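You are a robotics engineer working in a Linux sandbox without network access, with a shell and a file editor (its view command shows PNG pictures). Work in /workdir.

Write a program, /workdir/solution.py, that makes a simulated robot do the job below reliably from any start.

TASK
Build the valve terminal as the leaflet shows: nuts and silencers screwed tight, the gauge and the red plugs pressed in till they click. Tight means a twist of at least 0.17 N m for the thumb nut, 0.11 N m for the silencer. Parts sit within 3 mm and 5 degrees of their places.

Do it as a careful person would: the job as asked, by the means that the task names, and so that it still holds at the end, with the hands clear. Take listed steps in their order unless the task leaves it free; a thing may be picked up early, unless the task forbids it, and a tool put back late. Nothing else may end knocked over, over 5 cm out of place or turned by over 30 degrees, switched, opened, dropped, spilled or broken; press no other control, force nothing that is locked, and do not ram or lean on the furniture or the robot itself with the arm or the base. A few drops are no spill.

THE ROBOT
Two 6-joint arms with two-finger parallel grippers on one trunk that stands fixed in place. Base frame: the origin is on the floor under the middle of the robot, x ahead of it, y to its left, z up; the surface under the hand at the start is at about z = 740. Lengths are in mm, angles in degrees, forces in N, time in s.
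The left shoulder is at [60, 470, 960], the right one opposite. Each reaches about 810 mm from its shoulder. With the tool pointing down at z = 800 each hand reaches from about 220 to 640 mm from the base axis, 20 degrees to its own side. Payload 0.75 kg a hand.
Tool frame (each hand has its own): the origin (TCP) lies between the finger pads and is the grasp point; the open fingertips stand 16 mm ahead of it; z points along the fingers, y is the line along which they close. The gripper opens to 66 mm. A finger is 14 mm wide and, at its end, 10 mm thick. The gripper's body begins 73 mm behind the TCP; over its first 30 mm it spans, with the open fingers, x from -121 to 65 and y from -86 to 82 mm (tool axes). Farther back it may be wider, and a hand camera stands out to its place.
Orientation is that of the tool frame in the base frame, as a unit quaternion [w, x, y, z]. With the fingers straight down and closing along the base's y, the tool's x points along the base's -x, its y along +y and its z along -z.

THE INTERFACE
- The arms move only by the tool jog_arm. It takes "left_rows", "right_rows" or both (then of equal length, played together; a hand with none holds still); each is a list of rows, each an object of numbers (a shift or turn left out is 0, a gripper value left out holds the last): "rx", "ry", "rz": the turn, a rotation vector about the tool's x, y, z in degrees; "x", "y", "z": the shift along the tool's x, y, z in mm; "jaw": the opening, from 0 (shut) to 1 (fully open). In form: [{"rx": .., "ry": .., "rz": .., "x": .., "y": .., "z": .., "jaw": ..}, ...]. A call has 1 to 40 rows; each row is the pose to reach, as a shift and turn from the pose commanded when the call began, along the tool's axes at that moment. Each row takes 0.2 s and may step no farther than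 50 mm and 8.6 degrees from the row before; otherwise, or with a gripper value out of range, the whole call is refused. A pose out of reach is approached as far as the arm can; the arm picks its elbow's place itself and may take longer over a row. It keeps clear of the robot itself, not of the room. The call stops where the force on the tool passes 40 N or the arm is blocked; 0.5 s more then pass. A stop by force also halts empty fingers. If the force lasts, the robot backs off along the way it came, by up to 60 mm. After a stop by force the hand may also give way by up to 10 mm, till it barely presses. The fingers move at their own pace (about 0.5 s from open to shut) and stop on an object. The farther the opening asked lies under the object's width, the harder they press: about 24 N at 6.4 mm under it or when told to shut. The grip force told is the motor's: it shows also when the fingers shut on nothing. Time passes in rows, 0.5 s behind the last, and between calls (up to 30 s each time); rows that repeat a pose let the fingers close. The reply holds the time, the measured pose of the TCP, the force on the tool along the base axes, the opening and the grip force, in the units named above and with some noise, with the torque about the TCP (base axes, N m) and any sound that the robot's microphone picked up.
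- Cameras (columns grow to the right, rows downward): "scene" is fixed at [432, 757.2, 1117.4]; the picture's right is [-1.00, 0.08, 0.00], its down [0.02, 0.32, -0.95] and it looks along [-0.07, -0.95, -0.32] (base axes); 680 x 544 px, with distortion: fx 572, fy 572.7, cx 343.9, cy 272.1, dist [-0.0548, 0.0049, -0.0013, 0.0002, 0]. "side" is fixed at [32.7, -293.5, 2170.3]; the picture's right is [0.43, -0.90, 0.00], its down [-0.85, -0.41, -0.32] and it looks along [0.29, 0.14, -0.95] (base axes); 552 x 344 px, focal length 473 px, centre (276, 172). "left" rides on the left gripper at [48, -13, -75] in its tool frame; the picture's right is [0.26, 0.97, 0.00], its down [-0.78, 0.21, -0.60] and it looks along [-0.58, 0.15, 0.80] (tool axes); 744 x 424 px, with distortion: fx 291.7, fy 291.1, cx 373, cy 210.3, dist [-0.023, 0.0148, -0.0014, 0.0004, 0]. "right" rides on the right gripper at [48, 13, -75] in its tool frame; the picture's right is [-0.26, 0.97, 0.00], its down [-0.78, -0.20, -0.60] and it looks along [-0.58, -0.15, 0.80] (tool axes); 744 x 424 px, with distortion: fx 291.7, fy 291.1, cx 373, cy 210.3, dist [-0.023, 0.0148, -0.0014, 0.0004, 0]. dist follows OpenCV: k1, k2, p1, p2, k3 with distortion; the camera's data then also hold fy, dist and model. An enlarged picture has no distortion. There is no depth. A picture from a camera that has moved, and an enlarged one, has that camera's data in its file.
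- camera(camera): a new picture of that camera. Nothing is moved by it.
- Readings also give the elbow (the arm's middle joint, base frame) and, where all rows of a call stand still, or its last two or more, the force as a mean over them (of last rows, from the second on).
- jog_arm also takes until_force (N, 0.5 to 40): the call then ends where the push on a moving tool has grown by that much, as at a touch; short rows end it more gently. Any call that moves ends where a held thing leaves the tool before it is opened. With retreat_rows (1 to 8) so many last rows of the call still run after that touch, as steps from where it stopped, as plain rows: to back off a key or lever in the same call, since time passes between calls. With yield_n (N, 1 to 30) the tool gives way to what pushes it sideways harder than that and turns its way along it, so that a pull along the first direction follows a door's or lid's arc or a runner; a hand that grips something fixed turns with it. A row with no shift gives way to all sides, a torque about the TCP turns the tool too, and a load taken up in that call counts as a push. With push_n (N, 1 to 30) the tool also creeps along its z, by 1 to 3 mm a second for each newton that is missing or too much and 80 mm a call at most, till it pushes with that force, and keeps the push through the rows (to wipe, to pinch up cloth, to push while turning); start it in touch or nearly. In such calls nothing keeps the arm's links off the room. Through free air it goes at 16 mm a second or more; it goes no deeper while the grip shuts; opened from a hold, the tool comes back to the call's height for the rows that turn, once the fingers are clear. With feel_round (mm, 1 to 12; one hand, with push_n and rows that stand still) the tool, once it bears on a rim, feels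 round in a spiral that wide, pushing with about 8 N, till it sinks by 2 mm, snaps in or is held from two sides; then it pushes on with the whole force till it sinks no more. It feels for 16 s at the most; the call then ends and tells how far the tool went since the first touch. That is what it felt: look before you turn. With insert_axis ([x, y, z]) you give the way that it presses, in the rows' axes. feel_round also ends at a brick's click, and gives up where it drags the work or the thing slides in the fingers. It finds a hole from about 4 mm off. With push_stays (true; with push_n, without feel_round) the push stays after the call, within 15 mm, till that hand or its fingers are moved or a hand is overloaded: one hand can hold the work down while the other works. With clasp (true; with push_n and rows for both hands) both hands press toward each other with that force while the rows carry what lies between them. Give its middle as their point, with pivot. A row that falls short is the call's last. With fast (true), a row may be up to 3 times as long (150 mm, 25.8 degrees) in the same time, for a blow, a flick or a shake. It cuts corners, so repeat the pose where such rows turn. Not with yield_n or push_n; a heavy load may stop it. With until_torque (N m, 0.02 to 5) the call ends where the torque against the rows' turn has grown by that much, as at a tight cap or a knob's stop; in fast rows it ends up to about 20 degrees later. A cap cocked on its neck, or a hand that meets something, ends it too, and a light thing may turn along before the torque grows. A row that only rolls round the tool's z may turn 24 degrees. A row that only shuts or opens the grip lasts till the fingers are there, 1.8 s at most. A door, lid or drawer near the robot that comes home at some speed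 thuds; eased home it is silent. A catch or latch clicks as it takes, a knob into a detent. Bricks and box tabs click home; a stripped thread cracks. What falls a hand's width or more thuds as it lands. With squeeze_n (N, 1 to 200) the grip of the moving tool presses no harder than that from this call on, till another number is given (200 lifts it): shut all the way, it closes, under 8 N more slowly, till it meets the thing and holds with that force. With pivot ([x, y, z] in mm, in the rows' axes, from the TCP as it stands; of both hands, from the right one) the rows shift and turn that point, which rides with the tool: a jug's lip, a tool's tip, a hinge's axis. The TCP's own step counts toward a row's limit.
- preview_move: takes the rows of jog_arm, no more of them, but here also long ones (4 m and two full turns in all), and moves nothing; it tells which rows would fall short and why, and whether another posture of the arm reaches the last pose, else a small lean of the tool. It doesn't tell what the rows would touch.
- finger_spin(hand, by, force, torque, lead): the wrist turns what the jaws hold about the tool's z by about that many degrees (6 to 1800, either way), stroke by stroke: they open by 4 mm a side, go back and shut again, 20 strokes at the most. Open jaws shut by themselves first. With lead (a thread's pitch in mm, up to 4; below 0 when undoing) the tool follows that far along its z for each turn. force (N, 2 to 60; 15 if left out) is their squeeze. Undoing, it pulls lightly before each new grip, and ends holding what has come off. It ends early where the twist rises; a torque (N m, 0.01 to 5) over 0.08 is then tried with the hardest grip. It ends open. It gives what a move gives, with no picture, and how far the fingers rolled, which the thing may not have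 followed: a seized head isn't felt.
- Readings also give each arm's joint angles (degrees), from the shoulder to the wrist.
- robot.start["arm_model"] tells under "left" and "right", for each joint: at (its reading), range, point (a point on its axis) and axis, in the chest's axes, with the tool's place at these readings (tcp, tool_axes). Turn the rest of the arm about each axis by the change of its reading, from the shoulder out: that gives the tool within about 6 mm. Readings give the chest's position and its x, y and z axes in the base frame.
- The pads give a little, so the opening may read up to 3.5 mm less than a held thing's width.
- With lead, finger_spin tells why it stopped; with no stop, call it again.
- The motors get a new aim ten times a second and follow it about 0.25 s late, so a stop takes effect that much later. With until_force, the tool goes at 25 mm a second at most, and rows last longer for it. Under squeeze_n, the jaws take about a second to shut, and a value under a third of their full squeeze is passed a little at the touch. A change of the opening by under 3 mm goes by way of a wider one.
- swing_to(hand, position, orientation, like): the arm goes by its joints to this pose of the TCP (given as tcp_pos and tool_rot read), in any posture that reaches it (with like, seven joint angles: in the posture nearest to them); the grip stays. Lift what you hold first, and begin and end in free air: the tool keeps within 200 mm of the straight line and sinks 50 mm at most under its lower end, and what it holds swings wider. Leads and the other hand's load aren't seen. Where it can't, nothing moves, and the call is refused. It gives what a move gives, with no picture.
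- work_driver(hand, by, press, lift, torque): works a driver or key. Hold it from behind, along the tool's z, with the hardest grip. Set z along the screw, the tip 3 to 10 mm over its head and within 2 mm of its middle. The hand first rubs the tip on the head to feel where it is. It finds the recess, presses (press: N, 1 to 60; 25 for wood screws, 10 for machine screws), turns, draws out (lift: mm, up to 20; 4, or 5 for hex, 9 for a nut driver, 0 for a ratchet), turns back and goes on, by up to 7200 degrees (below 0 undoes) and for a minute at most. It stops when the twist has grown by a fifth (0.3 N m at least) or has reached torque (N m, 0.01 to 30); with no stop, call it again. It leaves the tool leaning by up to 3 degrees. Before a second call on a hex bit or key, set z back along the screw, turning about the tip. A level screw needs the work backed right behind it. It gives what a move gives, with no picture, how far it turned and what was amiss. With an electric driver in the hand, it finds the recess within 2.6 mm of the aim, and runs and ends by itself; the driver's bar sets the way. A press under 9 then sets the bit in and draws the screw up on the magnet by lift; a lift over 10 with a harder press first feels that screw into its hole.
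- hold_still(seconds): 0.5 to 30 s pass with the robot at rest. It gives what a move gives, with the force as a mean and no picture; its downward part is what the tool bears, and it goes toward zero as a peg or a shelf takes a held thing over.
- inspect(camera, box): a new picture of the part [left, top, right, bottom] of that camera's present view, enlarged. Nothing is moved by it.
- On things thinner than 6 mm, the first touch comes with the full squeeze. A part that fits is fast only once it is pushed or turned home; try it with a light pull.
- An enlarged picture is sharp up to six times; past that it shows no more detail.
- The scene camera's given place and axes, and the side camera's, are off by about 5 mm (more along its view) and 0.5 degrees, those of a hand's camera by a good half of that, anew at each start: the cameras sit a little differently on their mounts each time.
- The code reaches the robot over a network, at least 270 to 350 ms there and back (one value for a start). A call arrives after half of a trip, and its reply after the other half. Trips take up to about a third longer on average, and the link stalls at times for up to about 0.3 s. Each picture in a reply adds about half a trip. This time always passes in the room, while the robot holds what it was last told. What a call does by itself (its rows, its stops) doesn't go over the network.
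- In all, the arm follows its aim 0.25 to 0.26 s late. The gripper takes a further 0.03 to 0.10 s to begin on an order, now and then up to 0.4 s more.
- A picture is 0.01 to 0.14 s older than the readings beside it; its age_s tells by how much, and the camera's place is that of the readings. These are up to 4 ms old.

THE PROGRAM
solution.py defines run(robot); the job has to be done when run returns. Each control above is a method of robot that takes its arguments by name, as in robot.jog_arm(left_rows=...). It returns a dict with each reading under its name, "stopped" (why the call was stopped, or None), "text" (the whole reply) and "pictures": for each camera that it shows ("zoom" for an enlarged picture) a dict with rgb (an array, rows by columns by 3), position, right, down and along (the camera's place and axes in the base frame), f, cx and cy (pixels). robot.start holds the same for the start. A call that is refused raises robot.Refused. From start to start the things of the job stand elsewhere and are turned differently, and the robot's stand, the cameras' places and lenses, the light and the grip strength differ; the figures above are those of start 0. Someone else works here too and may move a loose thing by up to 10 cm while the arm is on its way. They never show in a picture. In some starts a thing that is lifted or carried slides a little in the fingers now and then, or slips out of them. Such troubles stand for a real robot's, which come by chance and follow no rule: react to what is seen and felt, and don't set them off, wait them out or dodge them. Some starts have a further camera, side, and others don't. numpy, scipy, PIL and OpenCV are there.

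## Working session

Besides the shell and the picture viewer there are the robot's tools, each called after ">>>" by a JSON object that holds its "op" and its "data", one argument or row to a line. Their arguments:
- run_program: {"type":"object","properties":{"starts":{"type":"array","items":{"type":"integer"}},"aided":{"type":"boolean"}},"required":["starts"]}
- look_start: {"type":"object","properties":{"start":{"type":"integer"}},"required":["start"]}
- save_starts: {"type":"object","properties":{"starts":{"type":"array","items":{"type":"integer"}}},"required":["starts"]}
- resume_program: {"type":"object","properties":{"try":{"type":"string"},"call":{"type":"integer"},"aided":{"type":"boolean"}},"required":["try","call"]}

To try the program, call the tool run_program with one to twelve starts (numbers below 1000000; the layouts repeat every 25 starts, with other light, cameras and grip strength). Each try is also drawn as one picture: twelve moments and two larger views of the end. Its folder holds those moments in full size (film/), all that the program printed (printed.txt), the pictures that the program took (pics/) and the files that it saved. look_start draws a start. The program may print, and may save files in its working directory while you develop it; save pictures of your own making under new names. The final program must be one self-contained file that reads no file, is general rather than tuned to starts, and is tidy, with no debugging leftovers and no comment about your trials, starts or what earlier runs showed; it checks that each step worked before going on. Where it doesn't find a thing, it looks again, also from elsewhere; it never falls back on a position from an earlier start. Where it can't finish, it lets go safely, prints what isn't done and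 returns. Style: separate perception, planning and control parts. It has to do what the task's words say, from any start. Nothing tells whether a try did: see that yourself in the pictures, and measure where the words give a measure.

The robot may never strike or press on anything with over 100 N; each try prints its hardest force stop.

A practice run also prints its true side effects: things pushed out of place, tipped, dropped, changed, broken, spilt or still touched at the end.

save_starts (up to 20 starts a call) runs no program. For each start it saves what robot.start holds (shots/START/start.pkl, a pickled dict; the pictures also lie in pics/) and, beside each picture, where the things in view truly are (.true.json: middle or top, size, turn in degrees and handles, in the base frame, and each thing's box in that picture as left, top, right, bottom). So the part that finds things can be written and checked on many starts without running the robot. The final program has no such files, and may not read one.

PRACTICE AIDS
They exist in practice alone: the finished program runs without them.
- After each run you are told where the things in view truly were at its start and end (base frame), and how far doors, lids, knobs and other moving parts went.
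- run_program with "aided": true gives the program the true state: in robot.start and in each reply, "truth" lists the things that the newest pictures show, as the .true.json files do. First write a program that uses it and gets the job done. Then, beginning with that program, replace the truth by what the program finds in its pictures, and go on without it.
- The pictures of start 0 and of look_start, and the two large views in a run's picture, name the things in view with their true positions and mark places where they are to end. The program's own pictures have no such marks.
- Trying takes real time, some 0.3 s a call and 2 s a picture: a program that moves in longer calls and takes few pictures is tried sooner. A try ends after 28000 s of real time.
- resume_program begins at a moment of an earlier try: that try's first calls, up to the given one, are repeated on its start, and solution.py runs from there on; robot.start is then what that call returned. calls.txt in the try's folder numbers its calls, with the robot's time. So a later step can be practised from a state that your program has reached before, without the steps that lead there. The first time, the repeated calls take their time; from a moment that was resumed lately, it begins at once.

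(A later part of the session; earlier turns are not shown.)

>>> {"op": "run_program", "data": {
  "starts": [100,101,102,104,109,110,111,116,118,121,122,123],
  "aided": true
}}

```text
start 100: the program ran to its end; ended at 2215 s after 1125 calls; force stops 1, the hardest at 40 N; side effects: none; picture: runs/028_start100/film.png
truly, at the start (base frame, mm): solenoid valve middle [500.0, 168.0, 763.0], turned -135.0 degrees; solenoid valve middle [631.0, 228.0, 763.0], turned 145.0 degrees; blanking block middle [592.0, 78.0, 757.0], turned -179.0 degrees; solenoid valve middle [353.0, 120.0, 763.0], turned 177.0 degrees; solenoid valve middle [286.0, 188.0, 763.0], turned 26.0 degrees; clamp bar middle [512.0, -22.0, 745.0], turned -102.0 degrees; thumb nut middle [567.0, -186.0, 749.0], turned -127.0 degrees; silencer middle [462.0, -319.0, 762.0], turned -109.0 degrees; blanking plug middle [425.0, -581.0, 754.0], turned -32.0 degrees; thumb nut middle [491.0, -255.0, 749.0], turned -67.0 degrees; silencer middle [576.0, -253.0, 762.0], turned -167.0 degrees; blanking plug middle [290.0, -478.0, 754.0], turned -148.0 degrees; pressure gauge middle [464.0, -177.0, 757.0], turned 143.0 degrees
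truly, at the end (base frame, mm): solenoid valve middle [374.0, -116.0, 799.0], turned -91.0 degrees; solenoid valve middle [374.0, -60.0, 799.0], turned -91.0 degrees; blanking block middle [374.0, -88.0, 793.0], turned -90.0 degrees; solenoid valve middle [374.0, -32.0, 799.0], turned -90.0 degrees; solenoid valve middle [374.0, -144.0, 799.0], turned -90.0 degrees; clamp bar middle [363.0, -88.0, 811.0], turned -90.0 degrees; thumb nut middle [364.0, -178.0, 825.0], turned -98.0 degrees; silencer middle [386.0, -228.0, 792.0], turned 7.0 degrees; blanking plug middle [303.0, -88.0, 791.0], turned -30.0 degrees; thumb nut middle [364.0, 2.0, 825.0], turned 176.0 degrees; silencer middle [308.0, -228.0, 792.0], turned -166.0 degrees; blanking plug middle [327.0, -88.0, 791.0], turned -160.0 degrees; pressure gauge middle [347.0, -268.0, 785.0], turned -90.0 degrees; light sensor middle [554.0, 452.0, 770.0], turned -90.0 degrees; reflector middle [609.0, 452.0, 773.0], turned -90.0 degrees; side guide middle [637.0, 526.0, 749.0], turned 0.0 degrees
The valve terminal is built.

start 101: the program ran to its end; ended at 2090 s after 1089 calls; force stops 0; side effects: none; picture: runs/028_start101/film.png
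truly, at the start (base frame, mm): solenoid valve middle [406.0, 170.0, 763.0], turned 66.0 degrees; solenoid valve middle [516.0, 7.0, 763.0], turned -60.0 degrees; blanking block middle [625.0, -11.0, 757.0], turned 170.0 degrees; solenoid valve middle [593.0, 165.0, 763.0], turned -57.0 degrees; solenoid valve middle [559.0, -96.0, 763.0], turned -161.0 degrees; clamp bar middle [669.0, 211.0, 745.0], turned 78.0 degrees; thumb nut middle [302.0, -99.0, 749.0], turned -121.0 degrees; silencer middle [506.0, -249.0, 762.0], turned 16.0 degrees; blanking plug middle [503.0, -71.0, 754.0], turned 71.0 degrees; thumb nut middle [348.0, -342.0, 749.0], turned -75.0 degrees; silencer middle [371.0, -435.0, 762.0], turned 120.0 degrees; blanking plug middle [524.0, -295.0, 754.0], turned 133.0 degrees; pressure gauge middle [550.0, -463.0, 757.0], turned 124.0 degrees
truly, at the end (base frame, mm): solenoid valve middle [424.0, 18.0, 799.0], turned -90.0 degrees; solenoid valve middle [424.0, -10.0, 799.0], turned -91.0 degrees; blanking block middle [424.0, -38.0, 793.0], turned -90.0 degrees; solenoid valve middle [424.0, -66.0, 799.0], turned -90.0 degrees; solenoid valve middle [424.0, -94.0, 799.0], turned -91.0 degrees; clamp bar middle [413.0, -37.0, 811.0], turned 90.0 degrees; thumb nut middle [414.0, 52.0, 825.0], turned -153.0 degrees; silencer middle [436.0, -178.0, 792.0], turned 138.0 degrees; blanking plug middle [353.0, -38.0, 791.0], turned 88.0 degrees; thumb nut middle [414.0, -128.0, 825.0], turned 43.0 degrees; silencer middle [358.0, -178.0, 792.0], turned 153.0 degrees; blanking plug middle [377.0, -38.0, 791.0], turned 102.0 degrees; pressure gauge middle [397.0, -218.0, 785.0], turned -91.0 degrees; light sensor middle [604.0, 502.0, 770.0],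 turned -90.0 degrees; reflector middle [659.0, 502.0, 773.0], turned -90.0 degrees
The valve terminal is built.

start 102: the program ran to its end; ended at 2626 s after 1443 calls; force stops 0; side effects: none; picture: runs/028_start102/film.png
truly, at the start (base frame, mm): solenoid valve middle [533.0, 73.0, 763.0], turned 125.0 degrees; solenoid valve middle [503.0, 144.0, 763.0], turned -2.0 degrees; blanking block middle [657.0, 217.0, 757.0], turned 28.0 degrees; solenoid valve middle [475.0, 288.0, 763.0], turned 27.0 degrees; solenoid valve middle [336.0, 222.0, 763.0], turned -159.0 degrees; clamp bar middle [639.0, 60.0, 745.0], turned -95.0 degrees; thumb nut middle [507.0, -47.0, 749.0], turned -67.0 degrees; silencer middle [639.0, -186.0, 762.0], turned -101.0 degrees; blanking plug middle [456.0, -462.0, 746.0], turned -10.0 degrees; thumb nut middle [544.0, -195.0, 749.0], turned 140.0 degrees; silencer middle [557.0, -93.0, 762.0], turned -51.0 degrees; blanking plug middle [510.0, -482.0, 754.0], turned -113.0 degrees; pressure gauge middle [335.0, -322.0, 757.0], turned -26.0 degrees
truly, at the end (base frame, mm): solenoid valve middle [424.0, -66.0, 799.0], turned -90.0 degrees; solenoid valve middle [424.0, -10.0, 799.0], turned -89.0 degrees; blanking block middle [424.0, -38.0, 793.0], turned -90.0 degrees; solenoid valve middle [424.0, 18.0, 799.0], turned -89.0 degrees; solenoid valve middle [424.0, -94.0, 799.0], turned -89.0 degrees; clamp bar middle [413.0, -39.0, 811.0], turned -90.0 degrees; thumb nut middle [414.0, -128.0, 825.0], turned -46.0 degrees; silencer middle [358.0, -178.0, 792.0], turned -82.0 degrees; blanking plug middle [353.0, -38.0, 791.0], turned 22.0 degrees; thumb nut middle [414.0, 52.0, 825.0],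 turned -14.0 degrees; silencer middle [436.0, -178.0, 792.0], turned 90.0 degrees; blanking plug middle [377.0, -38.0, 791.0], turned -131.0 degrees; pressure gauge middle [397.0, -218.0, 785.0], turned -91.0 degrees; light sensor middle [604.0, 502.0, 770.0], turned -90.0 degrees; reflector middle [659.0, 502.0, 773.0], turned -90.0 degrees
Trouble with the blue valve on place 4: the left arm did not get where it should (stopped in row 8 (left hand): the held thing left the tool; the commanded pose is now the measured one).
Trouble with the silencer in the near exhaust: the right arm did not get where it should (stopped (right hand): the held thing left the tool; the commanded pose is now the measured one).
The valve terminal is built.

start 104: the program ran to its end; ended at 2079 s after 1082 calls; force stops 0; side effects: none; picture: runs/028_start104/film.png
truly, at the start (base frame, mm): solenoid valve middle [543.0, 119.0, 763.0], turned -178.0 degrees; solenoid valve middle [481.0, -185.0, 763.0], turned -10.0 degrees; blanking block middle [551.0, -45.0, 757.0], turned 136.0 degrees; solenoid valve middle [397.0, 154.0, 763.0], turned -167.0 degrees; solenoid valve middle [311.0, 137.0, 763.0], turned -66.0 degrees; clamp bar middle [699.0, 171.0, 745.0], turned 172.0 degrees; thumb nut middle [489.0, 128.0, 749.0], turned -101.0 degrees; silencer middle [457.0, -293.0, 762.0], turned -43.0 degrees; blanking plug middle [532.0, -354.0, 754.0], turned 6.0 degrees; thumb nut middle [551.0, -207.0, 749.0], turned 135.0 degrees; silencer middle [573.0, -315.0, 762.0], turned -49.0 degrees; blanking plug middle [563.0, -277.0, 754.0], turned -148.0 degrees; pressure gauge middle [272.0, -395.0, 757.0], turned 120.0 degrees; leaflet middle [760.0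, -136.0, 873.0], turned -100.0 degrees
truly, at the end (base frame, mm): solenoid valve middle [374.0, -66.0, 799.0], turned -90.0 degrees; solenoid valve middle [374.0, -10.0, 799.0], turned -91.0 degrees; blanking block middle [374.0, -38.0, 793.0], turned -90.0 degrees; solenoid valve middle [374.0, 18.0, 799.0], turned -90.0 degrees; solenoid valve middle [374.0, -94.0, 799.0], turned -91.0 degrees; clamp bar middle [364.0, -38.0, 811.0], turned 90.0 degrees; thumb nut middle [364.0, 52.0, 825.0], turned 161.0 degrees; silencer middle [386.0, -178.0, 792.0], turned 73.0 degrees; blanking plug middle [327.0, -38.0, 791.0], turned 25.0 degrees; thumb nut middle [364.0, -128.0, 826.0], turned -60.0 degrees; silencer middle [308.0, -178.0, 792.0], turned -51.0 degrees; blanking plug middle [303.0, -38.0, 791.0], turned -165.0 degrees; pressure gauge middle [347.0, -218.0, 785.0], turned -93.0 degrees; light sensor middle [554.0, 502.0, 770.0], turned -90.0 degrees; reflector middle [609.0, 502.0, 773.0], turned -90.0 degrees; side guide middle [637.0, 576.0, 749.0], turned 0.0 degrees
The valve terminal is built.

start 109: the program ran to its end; ended at 2837 s after 1194 calls; force stops 1, the hardest at 40 N; side effects: none; picture: runs/028_start109/film.png
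truly, at the start (base frame, mm): solenoid valve middle [302.0, 107.0, 763.0], turned 133.0 degrees; solenoid valve middle [397.0, 100.0, 763.0], turned 156.0 degrees; blanking block middle [438.0, 16.0, 757.0], turned 8.0 degrees; solenoid valve middle [494.0, 176.0, 763.0], turned 30.0 degrees; solenoid valve middle [410.0, 195.0, 763.0], turned -46.0 degrees; clamp bar middle [536.0, -49.0, 745.0], turned 90.0 degrees; thumb nut middle [570.0, -417.0, 749.0], turned -6.0 degrees; silencer middle [406.0, -364.0, 762.0], turned 63.0 degrees; blanking plug middle [540.0, -215.0, 754.0], turned 172.0 degrees; thumb nut middle [491.0, -168.0, 749.0], turned 123.0 degrees; silencer middle [526.0, -267.0, 762.0], turned -13.0 degrees; blanking plug middle [494.0, -307.0, 754.0], turned -15.0 degrees; pressure gauge middle [335.0, -365.0, 757.0], turned -47.0 degrees
truly, at the end (base frame, mm): solenoid valve middle [374.0, -116.0, 799.0], turned -90.0 degrees; solenoid valve middle [374.0, -60.0, 799.0], turned -90.0 degrees; blanking block middle [374.0, -88.0, 793.0], turned -89.0 degrees; solenoid valve middle [374.0, -32.0, 799.0], turned -90.0 degrees; solenoid valve middle [374.0, -144.0, 799.0], turned -90.0 degrees; clamp bar middle [364.0, -89.0, 811.0], turned 90.0 degrees; thumb nut middle [364.0, 2.0, 825.0], turned 5.0 degrees; silencer middle [308.0, -228.0, 792.0], turned 12.0 degrees; blanking plug middle [540.0, -215.0, 754.0], turned 172.0 degrees; thumb nut middle [364.0, -178.0, 825.0], turned -179.0 degrees; silencer middle [386.0, -228.0, 792.0], turned 103.0 degrees; blanking plug middle [494.0, -307.0, 754.0], turned -15.0 degrees; pressure gauge middle [259.0, -358.0, 753.0], turned 12.0 degrees; light sensor middle [554.0, 452.0, 770.0],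 turned -90.0 degrees; reflector middle [609.0, 452.0, 773.0], turned -90.0 degrees; side guide middle [637.0, 526.0, 749.0], turned 0.0 degrees
Trouble with the gauge in its port: the gauge is not where it was.
Trouble with the gauge in its port: the gauge is not where it was.
Trouble with the gauge in its port: the fingers did not shut on the gauge as they should.
Trouble with the gauge in its port: the gauge is not where it was.
Trouble with the gauge in its port: the gauge is not where it was.
Trouble with the gauge in its port: the fingers did not shut on the gauge as they should.
Trouble with the gauge in its port: the gauge is not where it was.
Trouble with the gauge in its port: the gauge is not where it was.
Trouble with the gauge in its port: the gauge is not where it was.
Trouble with the gauge in its port: the gauge is not where it was.
Trouble with the gauge in its port: the gauge is not where it was.
Trouble with the gauge in its port: the gauge is not where it was.
Stopped: 12 attempts at the gauge in its port have failed.
Not done: the gauge in its port.
Not done: the red plug in the far port of the blanked place.
Not done: the red plug in the near port of the blanked place.

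start 110: the program ran to its end; ended at 2912 s after 1554 calls; force stops 1, the hardest at 41 N; side effects: none; picture: runs/028_start110/film.png
truly, at the start (base frame, mm): solenoid valve middle [704.0, 229.0, 763.0], turned 60.0 degrees; solenoid valve middle [312.0, -3.0, 763.0], turned -29.0 degrees; blanking block middle [513.0, -26.0, 757.0], turned 173.0 degrees; solenoid valve middle [550.0, 137.0, 763.0], turned 127.0 degrees; solenoid valve middle [439.0, 165.0, 763.0], turned 66.0 degrees; clamp bar middle [562.0, -42.0, 745.0], turned 94.0 degrees; thumb nut middle [625.0, -409.0, 749.0], turned -172.0 degrees; silencer middle [659.0, -206.0, 762.0], turned 116.0 degrees; blanking plug middle [360.0, -257.0, 754.0], turned 95.0 degrees; thumb nut middle [336.0, -420.0, 749.0], turned -85.0 degrees; silencer middle [559.0, -293.0, 762.0], turned -82.0 degrees; blanking plug middle [354.0, -360.0, 754.0], turned -102.0 degrees; pressure gauge middle [549.0, -214.0, 757.0], turned 41.0 degrees
truly, at the end (base frame, mm): solenoid valve middle [424.0, -66.0, 799.0], turned -90.0 degrees; solenoid valve middle [424.0, -10.0, 799.0], turned -91.0 degrees; blanking block middle [424.0, -38.0, 793.0], turned -90.0 degrees; solenoid valve middle [424.0, 18.0, 799.0], turned -90.0 degrees; solenoid valve middle [424.0, -94.0, 799.0], turned -91.0 degrees; clamp bar middle [414.0, -38.0, 811.0], turned 90.0 degrees; thumb nut middle [414.0, 52.0, 825.0], turned 108.0 degrees; silencer middle [358.0, -178.0, 792.0], turned 80.0 degrees; blanking plug middle [353.0, -38.0, 791.0], turned -139.0 degrees; thumb nut middle [414.0, -128.0, 826.0], turned 74.0 degrees; silencer middle [436.0, -178.0, 792.0], turned 46.0 degrees; blanking plug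 middle [377.0, -38.0, 791.0], turned -133.0 degrees; pressure gauge middle [397.0, -218.0, 785.0], turned -91.0 degrees; light sensor middle [604.0, 502.0, 770.0], turned -90.0 degrees; reflector middle [659.0, 502.0, 773.0], turned -90.0 degrees
Trouble with the red plug in the near port of the blanked place: the right fingers met something on their way down.
Trouble with the red plug in the near port of the blanked place: the right fingers met something on their way down.
Trouble with the red plug in the near port of the blanked place: the right arm did not get where it should (stopped (right hand): the force on the tool passed its limit at 41 N (the readings are from after the stop); the commanded pose is now the measured one).
The valve terminal is built.

start 111: the program ran to its end; ended at 2191 s after 1132 calls; force stops 0; side effects: none; picture: runs/028_start111/film.png
truly, at the start (base frame, mm): solenoid valve middle [381.0, 223.0, 763.0], turned -23.0 degrees; solenoid valve middle [520.0, 175.0, 763.0], turned 55.0 degrees; blanking block middle [487.0, 258.0, 757.0], turned 37.0 degrees; solenoid valve middle [607.0, 136.0, 763.0], turned 15.0 degrees; solenoid valve middle [723.0, 211.0, 763.0], turned 165.0 degrees; clamp bar middle [582.0, -67.0, 745.0], turned 118.0 degrees; thumb nut middle [464.0, -471.0, 749.0], turned -79.0 degrees; silencer middle [626.0, -213.0, 762.0], turned -119.0 degrees; blanking plug middle [548.0, -267.0, 754.0], turned -18.0 degrees; thumb nut middle [327.0, -172.0, 750.0], turned -112.0 degrees; silencer middle [337.0, -377.0, 762.0], turned 101.0 degrees; blanking plug middle [629.0, -308.0, 754.0], turned -30.0 degrees; pressure gauge middle [382.0, -465.0, 757.0], turned 120.0 degrees
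truly, at the end (base frame, mm): solenoid valve middle [424.0, 18.0, 799.0], turned -90.0 degrees; solenoid valve middle [424.0, -10.0, 799.0], turned -89.0 degrees; blanking block middle [424.0, -38.0, 793.0], turned -90.0 degrees; solenoid valve middle [424.0, -66.0, 799.0], turned -91.0 degrees; solenoid valve middle [424.0, -94.0, 799.0], turned -89.0 degrees; clamp bar middle [414.0, -38.0, 811.0], turned 90.0 degrees; thumb nut middle [414.0, 52.0, 825.0], turned 170.0 degrees; silencer middle [358.0, -178.0, 792.0], turned -102.0 degrees; blanking plug middle [377.0, -38.0, 791.0], turned -43.0 degrees; thumb nut middle [414.0, -128.0, 825.0], turned -119.0 degrees; silencer middle [436.0, -178.0, 792.0], turned -144.0 degrees; blanking plug middle [353.0, -38.0, 791.0], turned -58.0 degrees; pressure gauge middle [397.0, -218.0, 785.0], turned -91.0 degrees; light sensor middle [604.0, 502.0, 770.0], turned -90.0 degrees; reflector middle [659.0, 502.0, 773.0], turned -90.0 degrees
The valve terminal is built.

start 116: the program ran to its end; ended at 1232 s after 305 calls; force stops 0; side effects: none; picture: runs/028_start116/film.png
truly, at the start (base frame, mm): solenoid valve middle [631.0, 217.0, 763.0], turned 5.0 degrees; solenoid valve middle [357.0, 222.0, 763.0], turned -50.0 degrees; blanking block middle [524.0, -30.0, 757.0], turned -166.0 degrees; solenoid valve middle [351.0, 130.0, 763.0], turned -153.0 degrees; solenoid valve middle [613.0, 64.0, 763.0], turned 97.0 degrees; clamp bar middle [496.0, 226.0, 745.0], turned -102.0 degrees; thumb nut middle [582.0, -488.0, 749.0], turned -55.0 degrees; silencer middle [503.0, -116.0, 762.0], turned 98.0 degrees; blanking plug middle [572.0, -166.0, 754.0], turned 162.0 degrees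; thumb nut middle [633.0, -372.0, 749.0], turned -161.0 degrees; silencer middle [615.0, -413.0, 750.0], turned -86.0 degrees; blanking plug middle [429.0, -522.0, 754.0], turned -173.0 degrees; pressure gauge middle [332.0, -384.0, 757.0], turned -28.0 degrees
truly, at the end (base frame, mm): solenoid valve middle [631.0, 217.0, 763.0], turned 5.0 degrees; solenoid valve middle [357.0, 222.0, 763.0], turned -50.0 degrees; blanking block middle [524.0, -30.0, 757.0], turned -166.0 degrees; solenoid valve middle [385.0, 134.0, 754.0], turned 80.0 degrees; solenoid valve middle [613.0, 64.0, 763.0], turned 97.0 degrees; clamp bar middle [496.0, 226.0, 745.0], turned -102.0 degrees; thumb nut middle [582.0, -488.0, 749.0], turned -55.0 degrees; silencer middle [503.0, -116.0, 762.0], turned 98.0 degrees; blanking plug middle [572.0, -166.0, 754.0], turned 162.0 degrees; thumb nut middle [633.0, -372.0, 749.0], turned -161.0 degrees; silencer middle [615.0, -413.0, 750.0], turned -86.0 degrees; blanking plug middle [429.0, -522.0, 754.0], turned -173.0 degrees; pressure gauge middle [332.0, -384.0, 757.0], turned -28.0 degrees; light sensor middle [604.0, 502.0, 770.0], turned -90.0 degrees; reflector middle [659.0, 502.0, 773.0], turned -90.0 degrees
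Trouble with the blue valve on place 1: the left arm did not get where it should (stopped in row 8 (left hand): the held thing left the tool; the commanded pose is now the measured one).
Trouble with the blue valve on place 1: the blue valve is not where it was.
Trouble with the blue valve on place 1: the blue valve is not where it was.
Trouble with the blue valve on place 1: the blue valve is not where it was.
Trouble with the blue valve on place 1: the blue valve is not where it was.
Trouble with the blue valve on place 1: the blue valve is not where it was.
Trouble with the blue valve on place 1: the blue valve is not where it was.
Trouble with the blue valve on place 1: the blue valve is not where it was.
Trouble with the blue valve on place 1: the blue valve is not where it was.
Trouble with the blue valve on place 1: the blue valve is not where it was.
Trouble with the blue valve on place 1: the blue valve is not where it was.
Trouble with the blue valve on place 1: the blue valve is not where it was.
Stopped: 12 attempts at the blue valve on place 1 have failed.
Not done: the blue valve on place 1.
Not done: the green valve on place 2.
Not done: the blue valve on place 4.
Not done: the orange valve on place 5.
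Not done: the blanking block on place 3.
Not done: the clamp bar over the studs.
Not done: the thumb nut on the left stud.
Not done: the thumb nut on the right stud.
Not done: the silencer in the far exhaust.
Not done: the silencer in the near exhaust.
Not done: the gauge in its port.
Not done: the red plug in the far port of the blanked place.
Not done: the red plug in the near port of the blanked place.

start 118: the program ran to its end; ended at 2124 s after 1114 calls; force stops 0; side effects: none; picture: runs/028_start118/film.png
truly, at the start (base frame, mm): solenoid valve middle [473.0, 223.0, 763.0], turned -152.0 degrees; solenoid valve middle [352.0, 191.0, 763.0], turned 171.0 degrees; blanking block middle [614.0, 224.0, 757.0], turned -42.0 degrees; solenoid valve middle [367.0, 101.0, 763.0], turned 153.0 degrees; solenoid valve middle [574.0, 147.0, 763.0], turned -5.0 degrees; clamp bar middle [532.0, 46.0, 745.0], turned -17.0 degrees; thumb nut middle [456.0, -121.0, 749.0], turned -80.0 degrees; silencer middle [582.0, -359.0, 762.0], turned -76.0 degrees; blanking plug middle [268.0, -257.0, 754.0], turned -146.0 degrees; thumb nut middle [299.0, -436.0, 749.0], turned 32.0 degrees; silencer middle [529.0, -290.0, 762.0], turned 174.0 degrees; blanking plug middle [540.0, -542.0, 754.0], turned 24.0 degrees; pressure gauge middle [430.0, -188.0, 757.0], turned 10.0 degrees
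truly, at the end (base frame, mm): solenoid valve middle [374.0, -32.0, 799.0], turned -90.0 degrees; solenoid valve middle [374.0, -60.0, 799.0], turned -90.0 degrees; blanking block middle [374.0, -88.0, 793.0], turned -89.0 degrees; solenoid valve middle [374.0, -116.0, 799.0], turned -89.0 degrees; solenoid valve middle [374.0, -144.0, 799.0], turned -90.0 degrees; clamp bar middle [364.0, -89.0, 811.0], turned -90.0 degrees; thumb nut middle [364.0, -178.0, 825.0], turned -40.0 degrees; silencer middle [308.0, -228.0, 792.0], turned -76.0 degrees; blanking plug middle [303.0, -88.0, 791.0], turned -119.0 degrees; thumb nut middle [364.0, 2.0, 825.0], turned 37.0 degrees; silencer middle [386.0, -228.0, 792.0], turned -69.0 degrees; blanking plug middle [327.0, -88.0, 791.0], turned 9.0 degrees; pressure gauge middle [347.0, -268.0, 785.0], turned -90.0 degrees; light sensor middle [554.0, 452.0, 770.0], turned -90.0 degrees; reflector middle [609.0, 452.0, 773.0], turned -90.0 degrees; side guide middle [637.0, 526.0, 749.0], turned 0.0 degrees
The valve terminal is built.

start 121: the program ran to its end; ended at 2237 s after 1154 calls; force stops 0; side effects: none; picture: runs/028_start121/film.png
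truly, at the start (base frame, mm): solenoid valve middle [417.0, 160.0, 763.0], turned 45.0 degrees; solenoid valve middle [386.0, 269.0, 763.0], turned 48.0 degrees; blanking block middle [487.0, 157.0, 757.0], turned -93.0 degrees; solenoid valve middle [597.0, 271.0, 763.0], turned 73.0 degrees; solenoid valve middle [600.0, 176.0, 763.0], turned 126.0 degrees; clamp bar middle [571.0, -82.0, 745.0], turned -114.0 degrees; thumb nut middle [623.0, -434.0, 749.0], turned -163.0 degrees; silencer middle [568.0, -229.0, 762.0], turned 112.0 degrees; blanking plug middle [514.0, -213.0, 754.0], turned -177.0 degrees; thumb nut middle [328.0, -400.0, 749.0], turned -93.0 degrees; silencer middle [611.0, -290.0, 762.0], turned 2.0 degrees; blanking plug middle [526.0, -279.0, 754.0], turned -79.0 degrees; pressure gauge middle [634.0, -217.0, 757.0], turned -92.0 degrees
truly, at the end (base frame, mm): solenoid valve middle [424.0, 18.0, 799.0], turned -90.0 degrees; solenoid valve middle [424.0, -10.0, 799.0], turned -90.0 degrees; blanking block middle [425.0, -38.0, 793.0], turned -89.0 degrees; solenoid valve middle [424.0, -66.0, 799.0], turned -91.0 degrees; solenoid valve middle [424.0, -94.0, 799.0], turned -89.0 degrees; clamp bar middle [414.0, -38.0, 811.0], turned -90.0 degrees; thumb nut middle [414.0, 52.0, 825.0], turned 159.0 degrees; silencer middle [436.0, -178.0, 792.0], turned -124.0 degrees; blanking plug middle [353.0, -38.0, 791.0], turned 172.0 degrees; thumb nut middle [414.0, -128.0, 825.0], turned -94.0 degrees; silencer middle [358.0, -178.0, 792.0], turned 4.0 degrees; blanking plug middle [377.0, -38.0, 791.0], turned -106.0 degrees; pressure gauge middle [397.0, -218.0, 785.0], turned -91.0 degrees; light sensor middle [603.0, 502.0, 770.0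], turned -90.0 degrees; reflector middle [659.0, 502.0, 773.0], turned -90.0 degrees
Trouble with the clamp bar over the studs: the right arm did not get where it should (stopped in row 8 (right hand): the held thing left the tool; the commanded pose is now the measured one).
The valve terminal is built.

start 122: the program ran to its end; ended at 2311 s after 1178 calls; force stops 0; side effects: none; picture: runs/028_start122/film.png
truly, at the start (base frame, mm): solenoid valve middle [298.0, 172.0, 763.0], turned -75.0 degrees; solenoid valve middle [556.0, -226.0, 763.0], turned 154.0 degrees; blanking block middle [579.0, 100.0, 757.0], turned 48.0 degrees; solenoid valve middle [456.0, 97.0, 763.0], turned -136.0 degrees; solenoid valve middle [404.0, 154.0, 763.0], turned -85.0 degrees; clamp bar middle [516.0, -107.0, 745.0], turned 25.0 degrees; thumb nut middle [559.0, -401.0, 749.0], turned 75.0 degrees; silencer middle [455.0, -190.0, 762.0], turned -109.0 degrees; blanking plug middle [525.0, -18.0, 754.0], turned -154.0 degrees; thumb nut middle [472.0, 9.0, 749.0], turned -58.0 degrees; silencer middle [296.0, -421.0, 762.0], turned 46.0 degrees; blanking plug middle [544.0, -517.0, 754.0], turned 176.0 degrees; pressure gauge middle [468.0, -290.0, 757.0], turned 134.0 degrees
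truly, at the end (base frame, mm): solenoid valve middle [374.0, -32.0, 799.0], turned -91.0 degrees; solenoid valve middle [374.0, -60.0, 799.0], turned -90.0 degrees; blanking block middle [374.0, -87.0, 793.0], turned -90.0 degrees; solenoid valve middle [374.0, -116.0, 799.0], turned -89.0 degrees; solenoid valve middle [374.0, -144.0, 799.0], turned -90.0 degrees; clamp bar middle [364.0, -88.0, 811.0], turned 90.0 degrees; thumb nut middle [364.0, 2.0, 825.0], turned 62.0 degrees; silencer middle [386.0, -228.0, 792.0], turned 5.0 degrees; blanking plug middle [303.0, -88.0, 791.0], turned -160.0 degrees; thumb nut middle [364.0, -178.0, 825.0], turned -69.0 degrees; silencer middle [308.0, -228.0, 792.0], turned 46.0 degrees; blanking plug middle [327.0, -88.0, 791.0], turned 166.0 degrees; pressure gauge middle [347.0, -268.0, 785.0], turned -90.0 degrees; light sensor middle [553.0, 452.0, 770.0], turned -90.0 degrees; reflector middle [609.0, 452.0, 773.0], turned -90.0 degrees; side guide middle [637.0, 526.0, 749.0], turned 0.0 degrees
The valve terminal is built.

start 123: the program ran to its end; ended at 1619 s after 701 calls; force stops 0; side effects: none; picture: runs/028_start123/film.png
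truly, at the start (base frame, mm): solenoid valve middle [539.0, 80.0, 763.0], turned 15.0 degrees; solenoid valve middle [538.0, 247.0, 763.0], turned -163.0 degrees; blanking block middle [499.0, -16.0, 757.0], turned -3.0 degrees; solenoid valve middle [374.0, 229.0, 763.0], turned 144.0 degrees; solenoid valve middle [636.0, 209.0, 763.0], turned -93.0 degrees; clamp bar middle [604.0, -19.0, 745.0], turned -98.0 degrees; thumb nut middle [533.0, -93.0, 749.0], turned 116.0 degrees; silencer middle [590.0, -266.0, 762.0], turned 78.0 degrees; blanking plug middle [431.0, -471.0, 754.0], turned 126.0 degrees; thumb nut middle [515.0, -219.0, 749.0], turned 77.0 degrees; silencer middle [601.0, -462.0, 762.0], turned -114.0 degrees; blanking plug middle [561.0, -179.0, 754.0], turned -69.0 degrees; pressure gauge middle [347.0, -352.0, 757.0], turned 171.0 degrees; leaflet middle [797.0, -134.0, 873.0], turned -98.0 degrees
truly, at the end (base frame, mm): solenoid valve middle [424.0, -66.0, 799.0], turned -90.0 degrees; solenoid valve middle [424.0, -10.0, 799.0], turned -90.0 degrees; blanking block middle [424.0, -38.0, 793.0], turned -90.0 degrees; solenoid valve middle [424.0, 18.0, 799.0], turned -90.0 degrees; solenoid valve middle [424.0, -94.0, 799.0], turned -89.0 degrees; clamp bar middle [681.0, 7.0, 745.0], turned -116.0 degrees; thumb nut middle [506.0, -288.0, 749.0], turned 59.0 degrees; silencer middle [590.0, -266.0, 762.0], turned 78.0 degrees; blanking plug middle [431.0, -471.0, 754.0], turned 126.0 degrees; thumb nut middle [515.0, -219.0, 749.0], turned 77.0 degrees; silencer middle [601.0, -462.0, 762.0], turned -114.0 degrees; blanking plug middle [561.0, -179.0, 754.0], turned -69.0 degrees; pressure gauge middle [347.0, -352.0, 757.0],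 turned 171.0 degrees; light sensor middle [604.0, 502.0, 770.0], turned -90.0 degrees; reflector middle [659.0, 502.0, 773.0], turned -90.0 degrees
Trouble with the clamp bar over the studs: the fingers did not shut on the clamp bar as they should.
Trouble with the clamp bar over the studs: the clamp bar can't be grasped where it lies.
Trouble with the clamp bar over the studs: the clamp bar can't be grasped where it lies.
Trouble with the clamp bar over the studs: the clamp bar can't be grasped where it lies.
Trouble with the clamp bar over the studs: the clamp bar can't be grasped where it lies.
Trouble with the clamp bar over the studs: the clamp bar can't be grasped where it lies.
Trouble with the clamp bar over the studs: the clamp bar can't be grasped where it lies.
Trouble with the clamp bar over the studs: the clamp bar can't be grasped where it lies.
Trouble with the clamp bar over the studs: the clamp bar can't be grasped where it lies.
Trouble with the clamp bar over the studs: the clamp bar can't be grasped where it lies.
Trouble with the clamp bar over the studs: the clamp bar can't be grasped where it lies.
Trouble with the clamp bar over the studs: the clamp bar can't be grasped where it lies.
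Stopped: 12 attempts at the clamp bar over the studs have failed.
Not done: the clamp bar over the studs.
Not done: the thumb nut on the left stud.
Not done: the thumb nut on the right stud.
Not done: the silencer in the far exhaust.
Not done: the silencer in the near exhaust.
Not done: the gauge in its port.
Not done: the red plug in the far port of the blanked place.
Not done: the red plug in the near port of the blanked place.
```

```bash
cd /workdir; ./nt 028_start116 0 140 | cut -c1-260 | head -70
```

```text
[23 72] calibration [[0.22 0.04 0.37 -0.88 0.52 -2.42]
 [-1.47 -0.13 -5.7 0.17 -0. 0.04]
 [0.46 0.48 -0.6 -0.89 0.81 2.75]
 [-0.65 -0.7 2.09 0.44 0.07 0.08]
 [21.41 22.28 -0.15 -0. -0. -0.15]]
[42 122] leaflet [800.05 -26.66 739.85] 9.65 0.73
[42 122] stock [('blue valve', 347.0, 129.0, 763.0), ('blue valve', 627.0, 215.0, 763.0), ('green valve', 354.0, 222.0, 763.0), ('orange valve', 613.0, 63.0, 763.0), ('clamp bar', 494.0, 228.0, 745.0), ('blanking block', 523.0, -3
[45 160] truth loose left blue valve [-3.74 0.61 -1.03] yaw -0.99 tilt 0.35 0 [351.0, 130.0, 763.0] -153.0
[45 160] seen blue valve [-1.03 0.68 -0.57 0.27 -0.22 1.01] -0.86
[45 160] pick left 1.34 [-0. 2.87 32.72 119.27 119.27 -15.7] 54 66.0 [349.91 131.62 772.89] [-0.23 -0.11 -0.97]
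[55 173] lowered [1.47 -0.14 0.35 0.22 -0.45 0.18]
[56 175] gripped 53.5 54 [-1.13 -0.77 0.66 0.05 -0.5 0.17]
[80 233] leaflet [799.25 -30.66 739.85] 8.85 0.72
[80 233] stock [('blue valve', 627.0, 215.0, 763.0), ('blue valve', 382.0, 135.0, 763.0), ('green valve', 353.0, 222.0, 763.0), ('orange valve', 613.0, 64.0, 763.0), ('clamp bar', 493.0, 227.0, 745.0), ('blanking block', 523.0, -2
[83 266] truth loose blue valve unseen [([631.0, 217.0, 763.0], 5.0, 0), ([357.0, 222.0, 763.0], -50.0, 0), ([385.0, 134.0, 754.0], 80.0, 98)]
[83 266] TROUBLE the blue valve on place 1 the blue valve is not where it was
[102 331] leaflet [802.45 -27.46 739.85] 8.85 0.74
[102 331] stock [('blue valve', 627.0, 216.0, 763.0), ('blue valve', 383.0, 134.0, 763.0), ('green valve', 353.0, 222.0, 763.0), ('orange valve', 613.0, 63.0, 763.0), ('clamp bar', 492.0, 225.0, 745.0), ('blanking block', 523.0, -
[105 360] truth loose blue valve unseen [([631.0, 217.0, 763.0], 5.0, 0), ([357.0, 222.0, 763.0], -50.0, 0), ([385.0, 134.0, 754.0], 80.0, 98)]
[105 360] TROUBLE the blue valve on place 1 the blue valve is not where it was
[125 428] leaflet [800.85 -29.06 739.85] 8.85 0.73
[125 428] stock [('blue valve', 627.0, 215.0, 763.0), ('blue valve', 383.0, 135.0, 763.0), ('green valve', 354.0, 222.0, 763.0), ('orange valve', 612.0, 64.0, 763.0), ('clamp bar', 493.0, 228.0, 745.0), ('blanking block', 523.0, -
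[128 460] truth loose blue valve unseen [([631.0, 217.0, 763.0], 5.0, 0), ([357.0, 222.0, 763.0], -50.0, 0), ([385.0, 134.0, 754.0], 80.0, 98)]
[128 460] TROUBLE the blue valve on place 1 the blue valve is not where it was
```

```bash
cd /workdir && grep -n "DONE\|TIGHT" runs/028_start109/notes.txt | tail -3; ./nt 028_start109 1000 1200 | cut -c1-220 | grep -A100 "TIGHT the silencer in the near" | head -60
```

```text
658:[803 1509] TIGHT the silencer in the far exhaust True
694:[843 1578] DONE the silencer in the near exhaust
728:[898 1692] TIGHT the silencer in the near exhaust True
```

```bash
cd /workdir && ./nt 028_start123 0 800 | cut -c1-220 | grep -A100 "DONE the blanking" | head -60
```

```text
[392 711] DONE the blanking block on place 3
[396 726] truth seat left blue valve [-6.41 -0.75 -0.61] yaw -1.11 tilt 0.53 0 [424.0, 18.0, 799.0] -90.0
[396 726] check the blue valve on place 1 0.0 [0.25 -0.25 0.16 0.28 0.67 -0.75]
[400 739] truth seat right green valve [-7.51 -0.37 -1.1] yaw -0.45 tilt 0.3 0 [424.0, -10.0, 799.0] -90.0
[400 739] check the green valve on place 2 0.0 [-0.07 0.07 -0.27 -0.07 0.29 -0.]
[403 744] truth seat right blue valve [-6.99 -0.68 -0.79] yaw 0.0 tilt 0.71 0 [424.0, -66.0, 799.0] -90.0
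[403 744] check the blue valve on place 4 0.0 [0.28 -0.27 -0.37 -0.3 0.8 0.52]
[406 749] truth seat right orange valve [-6.97 -0.34 -0.54] yaw -0.44 tilt 0.92 0 [424.0, -94.0, 799.0] -89.0
[406 749] check the orange valve on place 5 0.0 [0.29 0.07 -0.18 -0.73 0.69 1.03]
[410 758] truth loose right clamp bar [-6.1 2.19 -1.51] yaw 179.26 tilt 0.23 0 [604.0, -19.0, 745.0] -98.0
[410 758] seen clamp bar [1.26 -2.94 -1.65 0.16 -0.16 -0.49] -1.84
[410 758] pick right 15.09 [-0. 9.98 19.21 105.7 105.7 -35.88] 16 66.0 [578.92 -20.88 759.6] [0.19 0.58 -0.8]
[418 772] lowered [-0.57 1.07 0.6 -0.25 0.28 0.22]
[419 774] gripped 0.2 16 [1.03 -0.89 -0.03 0.28 -0.33 0.06]
[420 776] TROUBLE the clamp bar over the studs the fingers did not shut on the clamp bar as they should
[441 835] leaflet [792.81 -133.04 739.67] -7.63 0.75
[441 835] stock [('clamp bar', 675.0, 5.0, 745.0), ('gauge', 340.0, -353.0, 757.0), ('silencer', 584.0, -268.0, 762.0), ('silencer', 594.0, -464.0, 762.0), ('red plug', 556.0, -180.0, 753.0), ('red plug', 425.0, -472.0, 
[444 854] truth loose left clamp bar [-7.3 -3.25 -1.59] yaw 179.8 tilt 0.18 0 [681.0, 7.0, 745.0] -116.0
[444 854] seen clamp bar [0.33 1.82 -1.3 0.08 -0.16 0.05] -1.78
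[449 876] truth loose right thumb nut [-7.63 -0.78 1.86] yaw 154.72 tilt 0.22 0 [533.0, -93.0, 749.0] 116.0
[449 876] seen thumb nut [-0.94 1.57 2.05 -0.2 0.09 0.72] 0.0
[449 876] pick right 0.79 [-0.74 -2.78 23.32 -102.01 132.95 13.43] 24.4 40.4 [524.68 -96.51 765.07] [0.06 0.25 -0.97]
[457 888] lowered [1.35 0.86 0.31 0.01 -0.28 0.12]
[458 889] gripped 23.7 24.4 [1.21 1.09 0. -0.23 0.08 0.19]
[471 911] set down 3.71
[479 930] truth loose left clamp bar [-7.28 -3.36 -1.73] yaw 179.83 tilt 0.23 0 [681.0, 7.0, 745.0] -116.0
[479 930] seen clamp bar [-0.07 0.09 -1.93 -0.01 -0.06 0.03] -1.91
[479 930] TROUBLE the clamp bar over the studs the clamp bar can't be grasped where it lies
[498 980] leaflet [794.41 -131.44 739.67] -7.43 0.75
[498 980] stock [('clamp bar', 675.0, 6.0, 745.0), ('gauge', 340.0, -352.0, 757.0), ('silencer', 584.0, -268.0, 762.0), ('silencer', 594.0, -464.0, 762.0), ('red plug', 556.0, -180.0, 753.0), ('red plug', 425.0, -471.0, 
[501 996] truth loose left clamp bar [-6.94 -3.29 -1.43] yaw 179.82 tilt 0.19 0 [681.0, 7.0, 745.0] -116.0
[501 996] seen clamp bar [-0.01 2.31 -1.14 0.07 -0.18 0.07] -1.61
[501 996] TROUBLE the clamp bar over the studs the clamp bar can't be grasped where it lies
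[520 1047] leaflet [794.41 -133.04 739.67] -7.43 0.75
[520 1047] stock [('clamp bar', 674.0, 4.0, 745.0), ('gauge', 341.0, -353.0, 757.0), ('silencer', 585.0, -268.0, 762.0), ('silencer', 595.0, -463.0, 762.0), ('red plug', 556.0, -180.0, 753.0), ('red plug', 425.0, -472.0,
[523 1065] truth loose left clamp bar [-7.25 -3.26 -1.18] yaw 179.8 tilt 0.15 0 [681.0, 7.0, 745.0] -116.0
[523 1065] seen clamp bar [0.24 0.58 -0.89 0.06 -0.14 0.05] -1.32
[523 1065] TROUBLE the clamp bar over the studs the clamp bar can't be grasped where it lies
[542 1115] leaflet [794.41 -133.04 739.67] -7.43 0.75
[542 1115] stock [('clamp bar', 674.0, 5.0, 745.0), ('gauge', 340.0, -353.0, 757.0), ('silencer', 584.0, -268.0, 762.0), ('silencer', 594.0, -463.0, 762.0), ('red plug', 555.0, -180.0, 753.0), ('red plug', 425.0, -471.0,
[545 1133] truth loose left clamp bar [-7.13 -3.44 -1.27] yaw 179.81 tilt 0.17 0 [681.0, 7.0, 745.0] -116.0
[545 1133] seen clamp bar [-0.76 1.05 -0.98 0.06 -0.16 0.81] -1.43
[545 1133] TROUBLE the clamp bar over the studs the clamp bar can't be grasped where it lies
[564 1182] leaflet [794.41 -133.04 739.67] -7.23 0.75
[564 1182] stock [('clamp bar', 675.0, 3.0, 745.0), ('gauge', 340.0, -354.0, 757.0), ('silencer', 594.0, -464.0, 762.0), ('silencer', 585.0, -268.0, 762.0), ('red plug', 556.0, -180.0, 753.0), ('red plug', 424.0, -472.0,
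[567 1200] truth loose left clamp bar [-7.2 -3.4 -1.4] yaw 179.83 tilt 0.16 0 [681.0, 7.0, 745.0] -116.0
[567 1200] seen clamp bar [1.03 -0.31 -1.11 0.05 -0.15 -0.67] -1.55
[567 1200] TROUBLE the clamp bar over the studs the clamp bar can't be grasped where it lies
[586 1250] leaflet [796.01 -133.04 739.67] -7.43 0.75
[586 1250] stock [('clamp bar', 674.0, 4.0, 745.0), ('gauge', 341.0, -353.0, 757.0), ('silencer', 585.0, -268.0, 762.0), ('silencer', 594.0, -464.0, 762.0), ('red plug', 556.0, -179.0, 753.0), ('red plug', 425.0, -472.0,
[589 1268] truth loose left clamp bar [-7.33 -3.37 -1.56] yaw 179.8 tilt 0.18 0 [681.0, 7.0, 745.0] -116.0
[589 1268] seen clamp bar [0.15 0.74 -1.27 0.07 -0.17 0.05] -1.73
[589 1268] TROUBLE the clamp bar over the studs the clamp bar can't be grasped where it lies
[608 1318] leaflet [794.41 -133.04 739.67] -7.43 0.75
[608 1318] stock [('clamp bar', 675.0, 3.0, 745.0), ('gauge', 341.0, -352.0, 757.0), ('silencer', 584.0, -268.0, 762.0), ('silencer', 594.0, -464.0, 762.0), ('red plug', 555.0, -180.0, 753.0), ('red plug', 425.0, -472.0,
[611 1334] truth loose left clamp bar [-7.27 -3.19 -1.8] yaw 179.79 tilt 0.17 0 [681.0, 7.0, 745.0] -116.0
[611 1334] seen clamp bar [1.24 0.26 -1.51 0.07 -0.16 0.04] -1.98
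[611 1334] TROUBLE the clamp bar over the studs the clamp bar can't be grasped where it lies
[630 1385] leaflet [794.41 -129.84 739.67] -6.83 0.75
[630 1385] stock [('clamp bar', 672.0, -1.0, 745.0), ('gauge', 340.0, -352.0, 757.0), ('silencer', 585.0, -268.0, 762.0), ('silencer', 595.0, -464.0, 762.0), ('red plug', 556.0, -179.0, 753.0), ('red plug', 425.0, -472.0
```

```bash
cd /workdir && ./nt 028_start109 890 1200 | cut -c1-200 | head -50; cat tmp/pics.py; ls runs/028_start116/ runs/028_start116/pics | head -30
```

```text
[890 1681] wrench [0.33 0.26] 0.05 -0.2 [-1.39 4.16 -1.61] 18.5 
[898 1692] truth seat right silencer [-0.79 0.24 0.42] yaw -102.03 tilt 0.36 0 [308.0, -228.0, 792.0] 12.0
[898 1692] check the silencer in the near exhaust 0.0 [0.16 -0.41 0.09 -0.24 0.27 0.09]
[898 1692] TIGHT the silencer in the near exhaust True
[901 1702] truth loose gauge unseen [([260.0, -361.0, 753.0], -10.0, 51), ([260.0, -361.0, 753.0], -10.0, 51)]
[901 1702] TROUBLE the gauge in its port the gauge is not where it was
[921 1761] leaflet [746.31 -52.75 740.85] 1.48 0.78
[921 1761] stock [('gauge', 251.0, -363.0, 758.0), ('red plug', 539.0, -213.0, 754.0), ('red plug', 494.0, -307.0, 754.0)]
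[924 1795] truth loose gauge unseen [([260.0, -361.0, 753.0], -10.0, 51), ([260.0, -361.0, 753.0], -10.0, 51)]
[924 1795] TROUBLE the gauge in its port the gauge is not where it was
[944 1856] leaflet [745.51 -55.95 740.85] 1.88 0.77
[944 1856] stock [('gauge', 251.0, -364.0, 758.0), ('red plug', 539.0, -213.0, 754.0), ('red plug', 494.0, -306.0, 754.0)]
[947 1888] truth loose right gauge [-11.88 -0.61 4.36] yaw 31.33 tilt 0.15 51 [260.0, -361.0, 753.0] -10.0
[947 1888] seen gauge [2.65 2.11 35.78 148.53 101.45 0.09] -0.07
[950 1901] truth loose right gauge [-8.13 -4.39 2.51] yaw 26.03 tilt 0.13 51 [260.0, -361.0, 753.0] -10.0
[950 1901] seen gauge [-4.87 -2.09 -1.93 0.04 -0.04 -5.3] -1.93
[950 1901] pick right 0.11 [-0. 0. 32.6 0. 180. 0.] 35.8 51.8 [251.85 -365.42 772.61] [0. 0. -1.]
[959 1919] lowered [1.88 0.26 0.43 -0.31 -0.51 1.16]
[960 1921] gripped 30.3 35.8 [-0.27 1.88 0.43 -0.41 -0.43 1.16]
[961 1923] TROUBLE the gauge in its port the fingers did not shut on the gauge as they should
[982 1977] leaflet [745.51 -56.75 740.85] 1.68 0.77
[982 1977] stock [('gauge', 249.0, -359.0, 758.0), ('red plug', 540.0, -214.0, 754.0), ('red plug', 494.0, -307.0, 754.0)]
[985 2007] truth loose gauge unseen [([258.0, -357.0, 753.0], 16.0, 51), ([258.0, -357.0, 753.0], 16.0, 51)]
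[985 2007] TROUBLE the gauge in its port the gauge is not where it was
[1005 2067] leaflet [745.51 -55.15 740.85] 2.28 0.76
[1005 2067] stock [('gauge', 249.0, -359.0, 758.0), ('red plug', 539.0, -213.0, 754.0), ('red plug', 493.0, -306.0, 754.0)]
[1008 2098] truth loose gauge unseen [([258.0, -357.0, 753.0], 16.0, 51), ([258.0, -357.0, 753.0], 16.0, 51)]
[1008 2098] TROUBLE the gauge in its port the gauge is not where it was
[1028 2159] leaflet [745.51 -55.95 740.85] 1.88 0.77
[1028 2159] stock [('gauge', 251.0, -359.0, 758.0), ('red plug', 539.0, -214.0, 754.0), ('red plug', 494.0, -306.0, 754.0)]
[1031 2189] truth loose right gauge [-12.24 0.57 5.83] yaw -2.25 tilt 0.86 51 [258.0, -357.0, 753.0] 16.0
[1031 2189] seen gauge [4.69 2.09 34.31 141.36 110.93 1.25] 0.0
[1034 2203] truth loose right gauge [-9.93 -3.07 3.52] yaw 6.31 tilt 0.79 51 [258.0, -357.0, 753.0] 16.0
[1034 2203] seen gauge [-4.05 -1.33 -2.36 0.05 -0.04 8.56] -0.95
[1034 2203] pick right 0.17 [-0. 0. 32.6 46.59 173.87 -0.] 35.8 51.8 [247.87 -360.01 772.65] [0.01 -0. -1.]
[1043 2223] lowered [-2.11 -0.79 -0.48 -0.06 0.74 0.44]
[1044 2225] gripped 28.3 35.8 [-1.07 -1.99 -0.46 0.72 -0.15 0.45]
[1045 2227] TROUBLE the gauge in its port the fingers did not shut on the gauge as they should
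[1066 2281] leaflet [745.51 -55.95 740.85] 1.88 0.77
[1066 2281] stock [('gauge', 250.0, -359.0, 758.0), ('red plug', 539.0, -213.0, 754.0), ('red plug', 493.0, -306.0, 754.0)]
[1069 2316] truth loose gauge unseen [([259.0, -358.0, 753.0], 12.0, 52), ([259.0, -358.0, 753.0], 12.0, 52)]
[1069 2316] TROUBLE the gauge in its port the gauge is not where it was
[1089 2378] leaflet [747.11 -51.15 740.85] 1.08 0.78
[1089 2378] stock [('gauge', 251.0, -359.0, 758.0), ('red plug', 539.0, -214.0, 754.0), ('red plug', 493.0, -307.0, 754.0)]
[1092 2413] truth loose right gauge [-12.07 1.32 5.3] yaw -8.9 tilt 1.39 52 [259.0, -358.0, 753.0] 12.0
[1092 2413] seen gauge [3.51 1.67 34.84 130.44 123.55 2.12] 0.0
[1095 2425] truth loose gauge unseen [([259.0, -358.0, 753.0], 12.0, 52), ([259.0, -358.0, 753.0], 12.0, 52)]
[1095 2425] TROUBLE the gauge in its port the gauge is not where it was
[1115 2484] leaflet [747.11 -54.35 740.85] 1.88 0.78
[1115 2484] stock [('gauge', 250.0, -359.0, 758.0), ('red plug', 538.0, -214.0, 754.0), ('red plug', 494.0, -307.0, 754.0)]
import sys,cv2,numpy as np
sys.path.insert(0,'/workdir/tmp'); from logs import load
# pics.py OUT RUN:call,call ...
ims=[]
for spec in sys.argv[2:]:
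    run,calls=spec.split(':'); L=load(run)
    for n in map(int,calls.split(',')):
        for k,p in L[n][2]['pictures'].items():
            im=cv2.resize(cv2.imdecode(p['png'],1),(558,318),interpolation=cv2.INTER_AREA); cv2.putText(im,'%s %d'%(run,n),(4,16),0,0.5,(0,255,255),1); ims.append(im)
    del L
while len(ims)%3: ims.append(0*ims[0])
cv2.imwrite(sys.argv[1],np.vstack([np.hstack(ims[i:i+3]) for i in range(0,len(ims),3)]))
runs/028_start116/:
calls.txt
film
film.png
log.pkl
notes.txt
pics
printed.txt
solution.py

runs/028_start116/pics:
000_left.json
000_left.png
000_right.json
000_right.png
000_scene.json
000_scene.png
000_side.json
000_side.png
005_right.json
005_right.png
007_right.json
007_right.png
010_right.json
010_right.png
013_right.json
013_right.png
016_right.json
016_right.png
021_left.json
```

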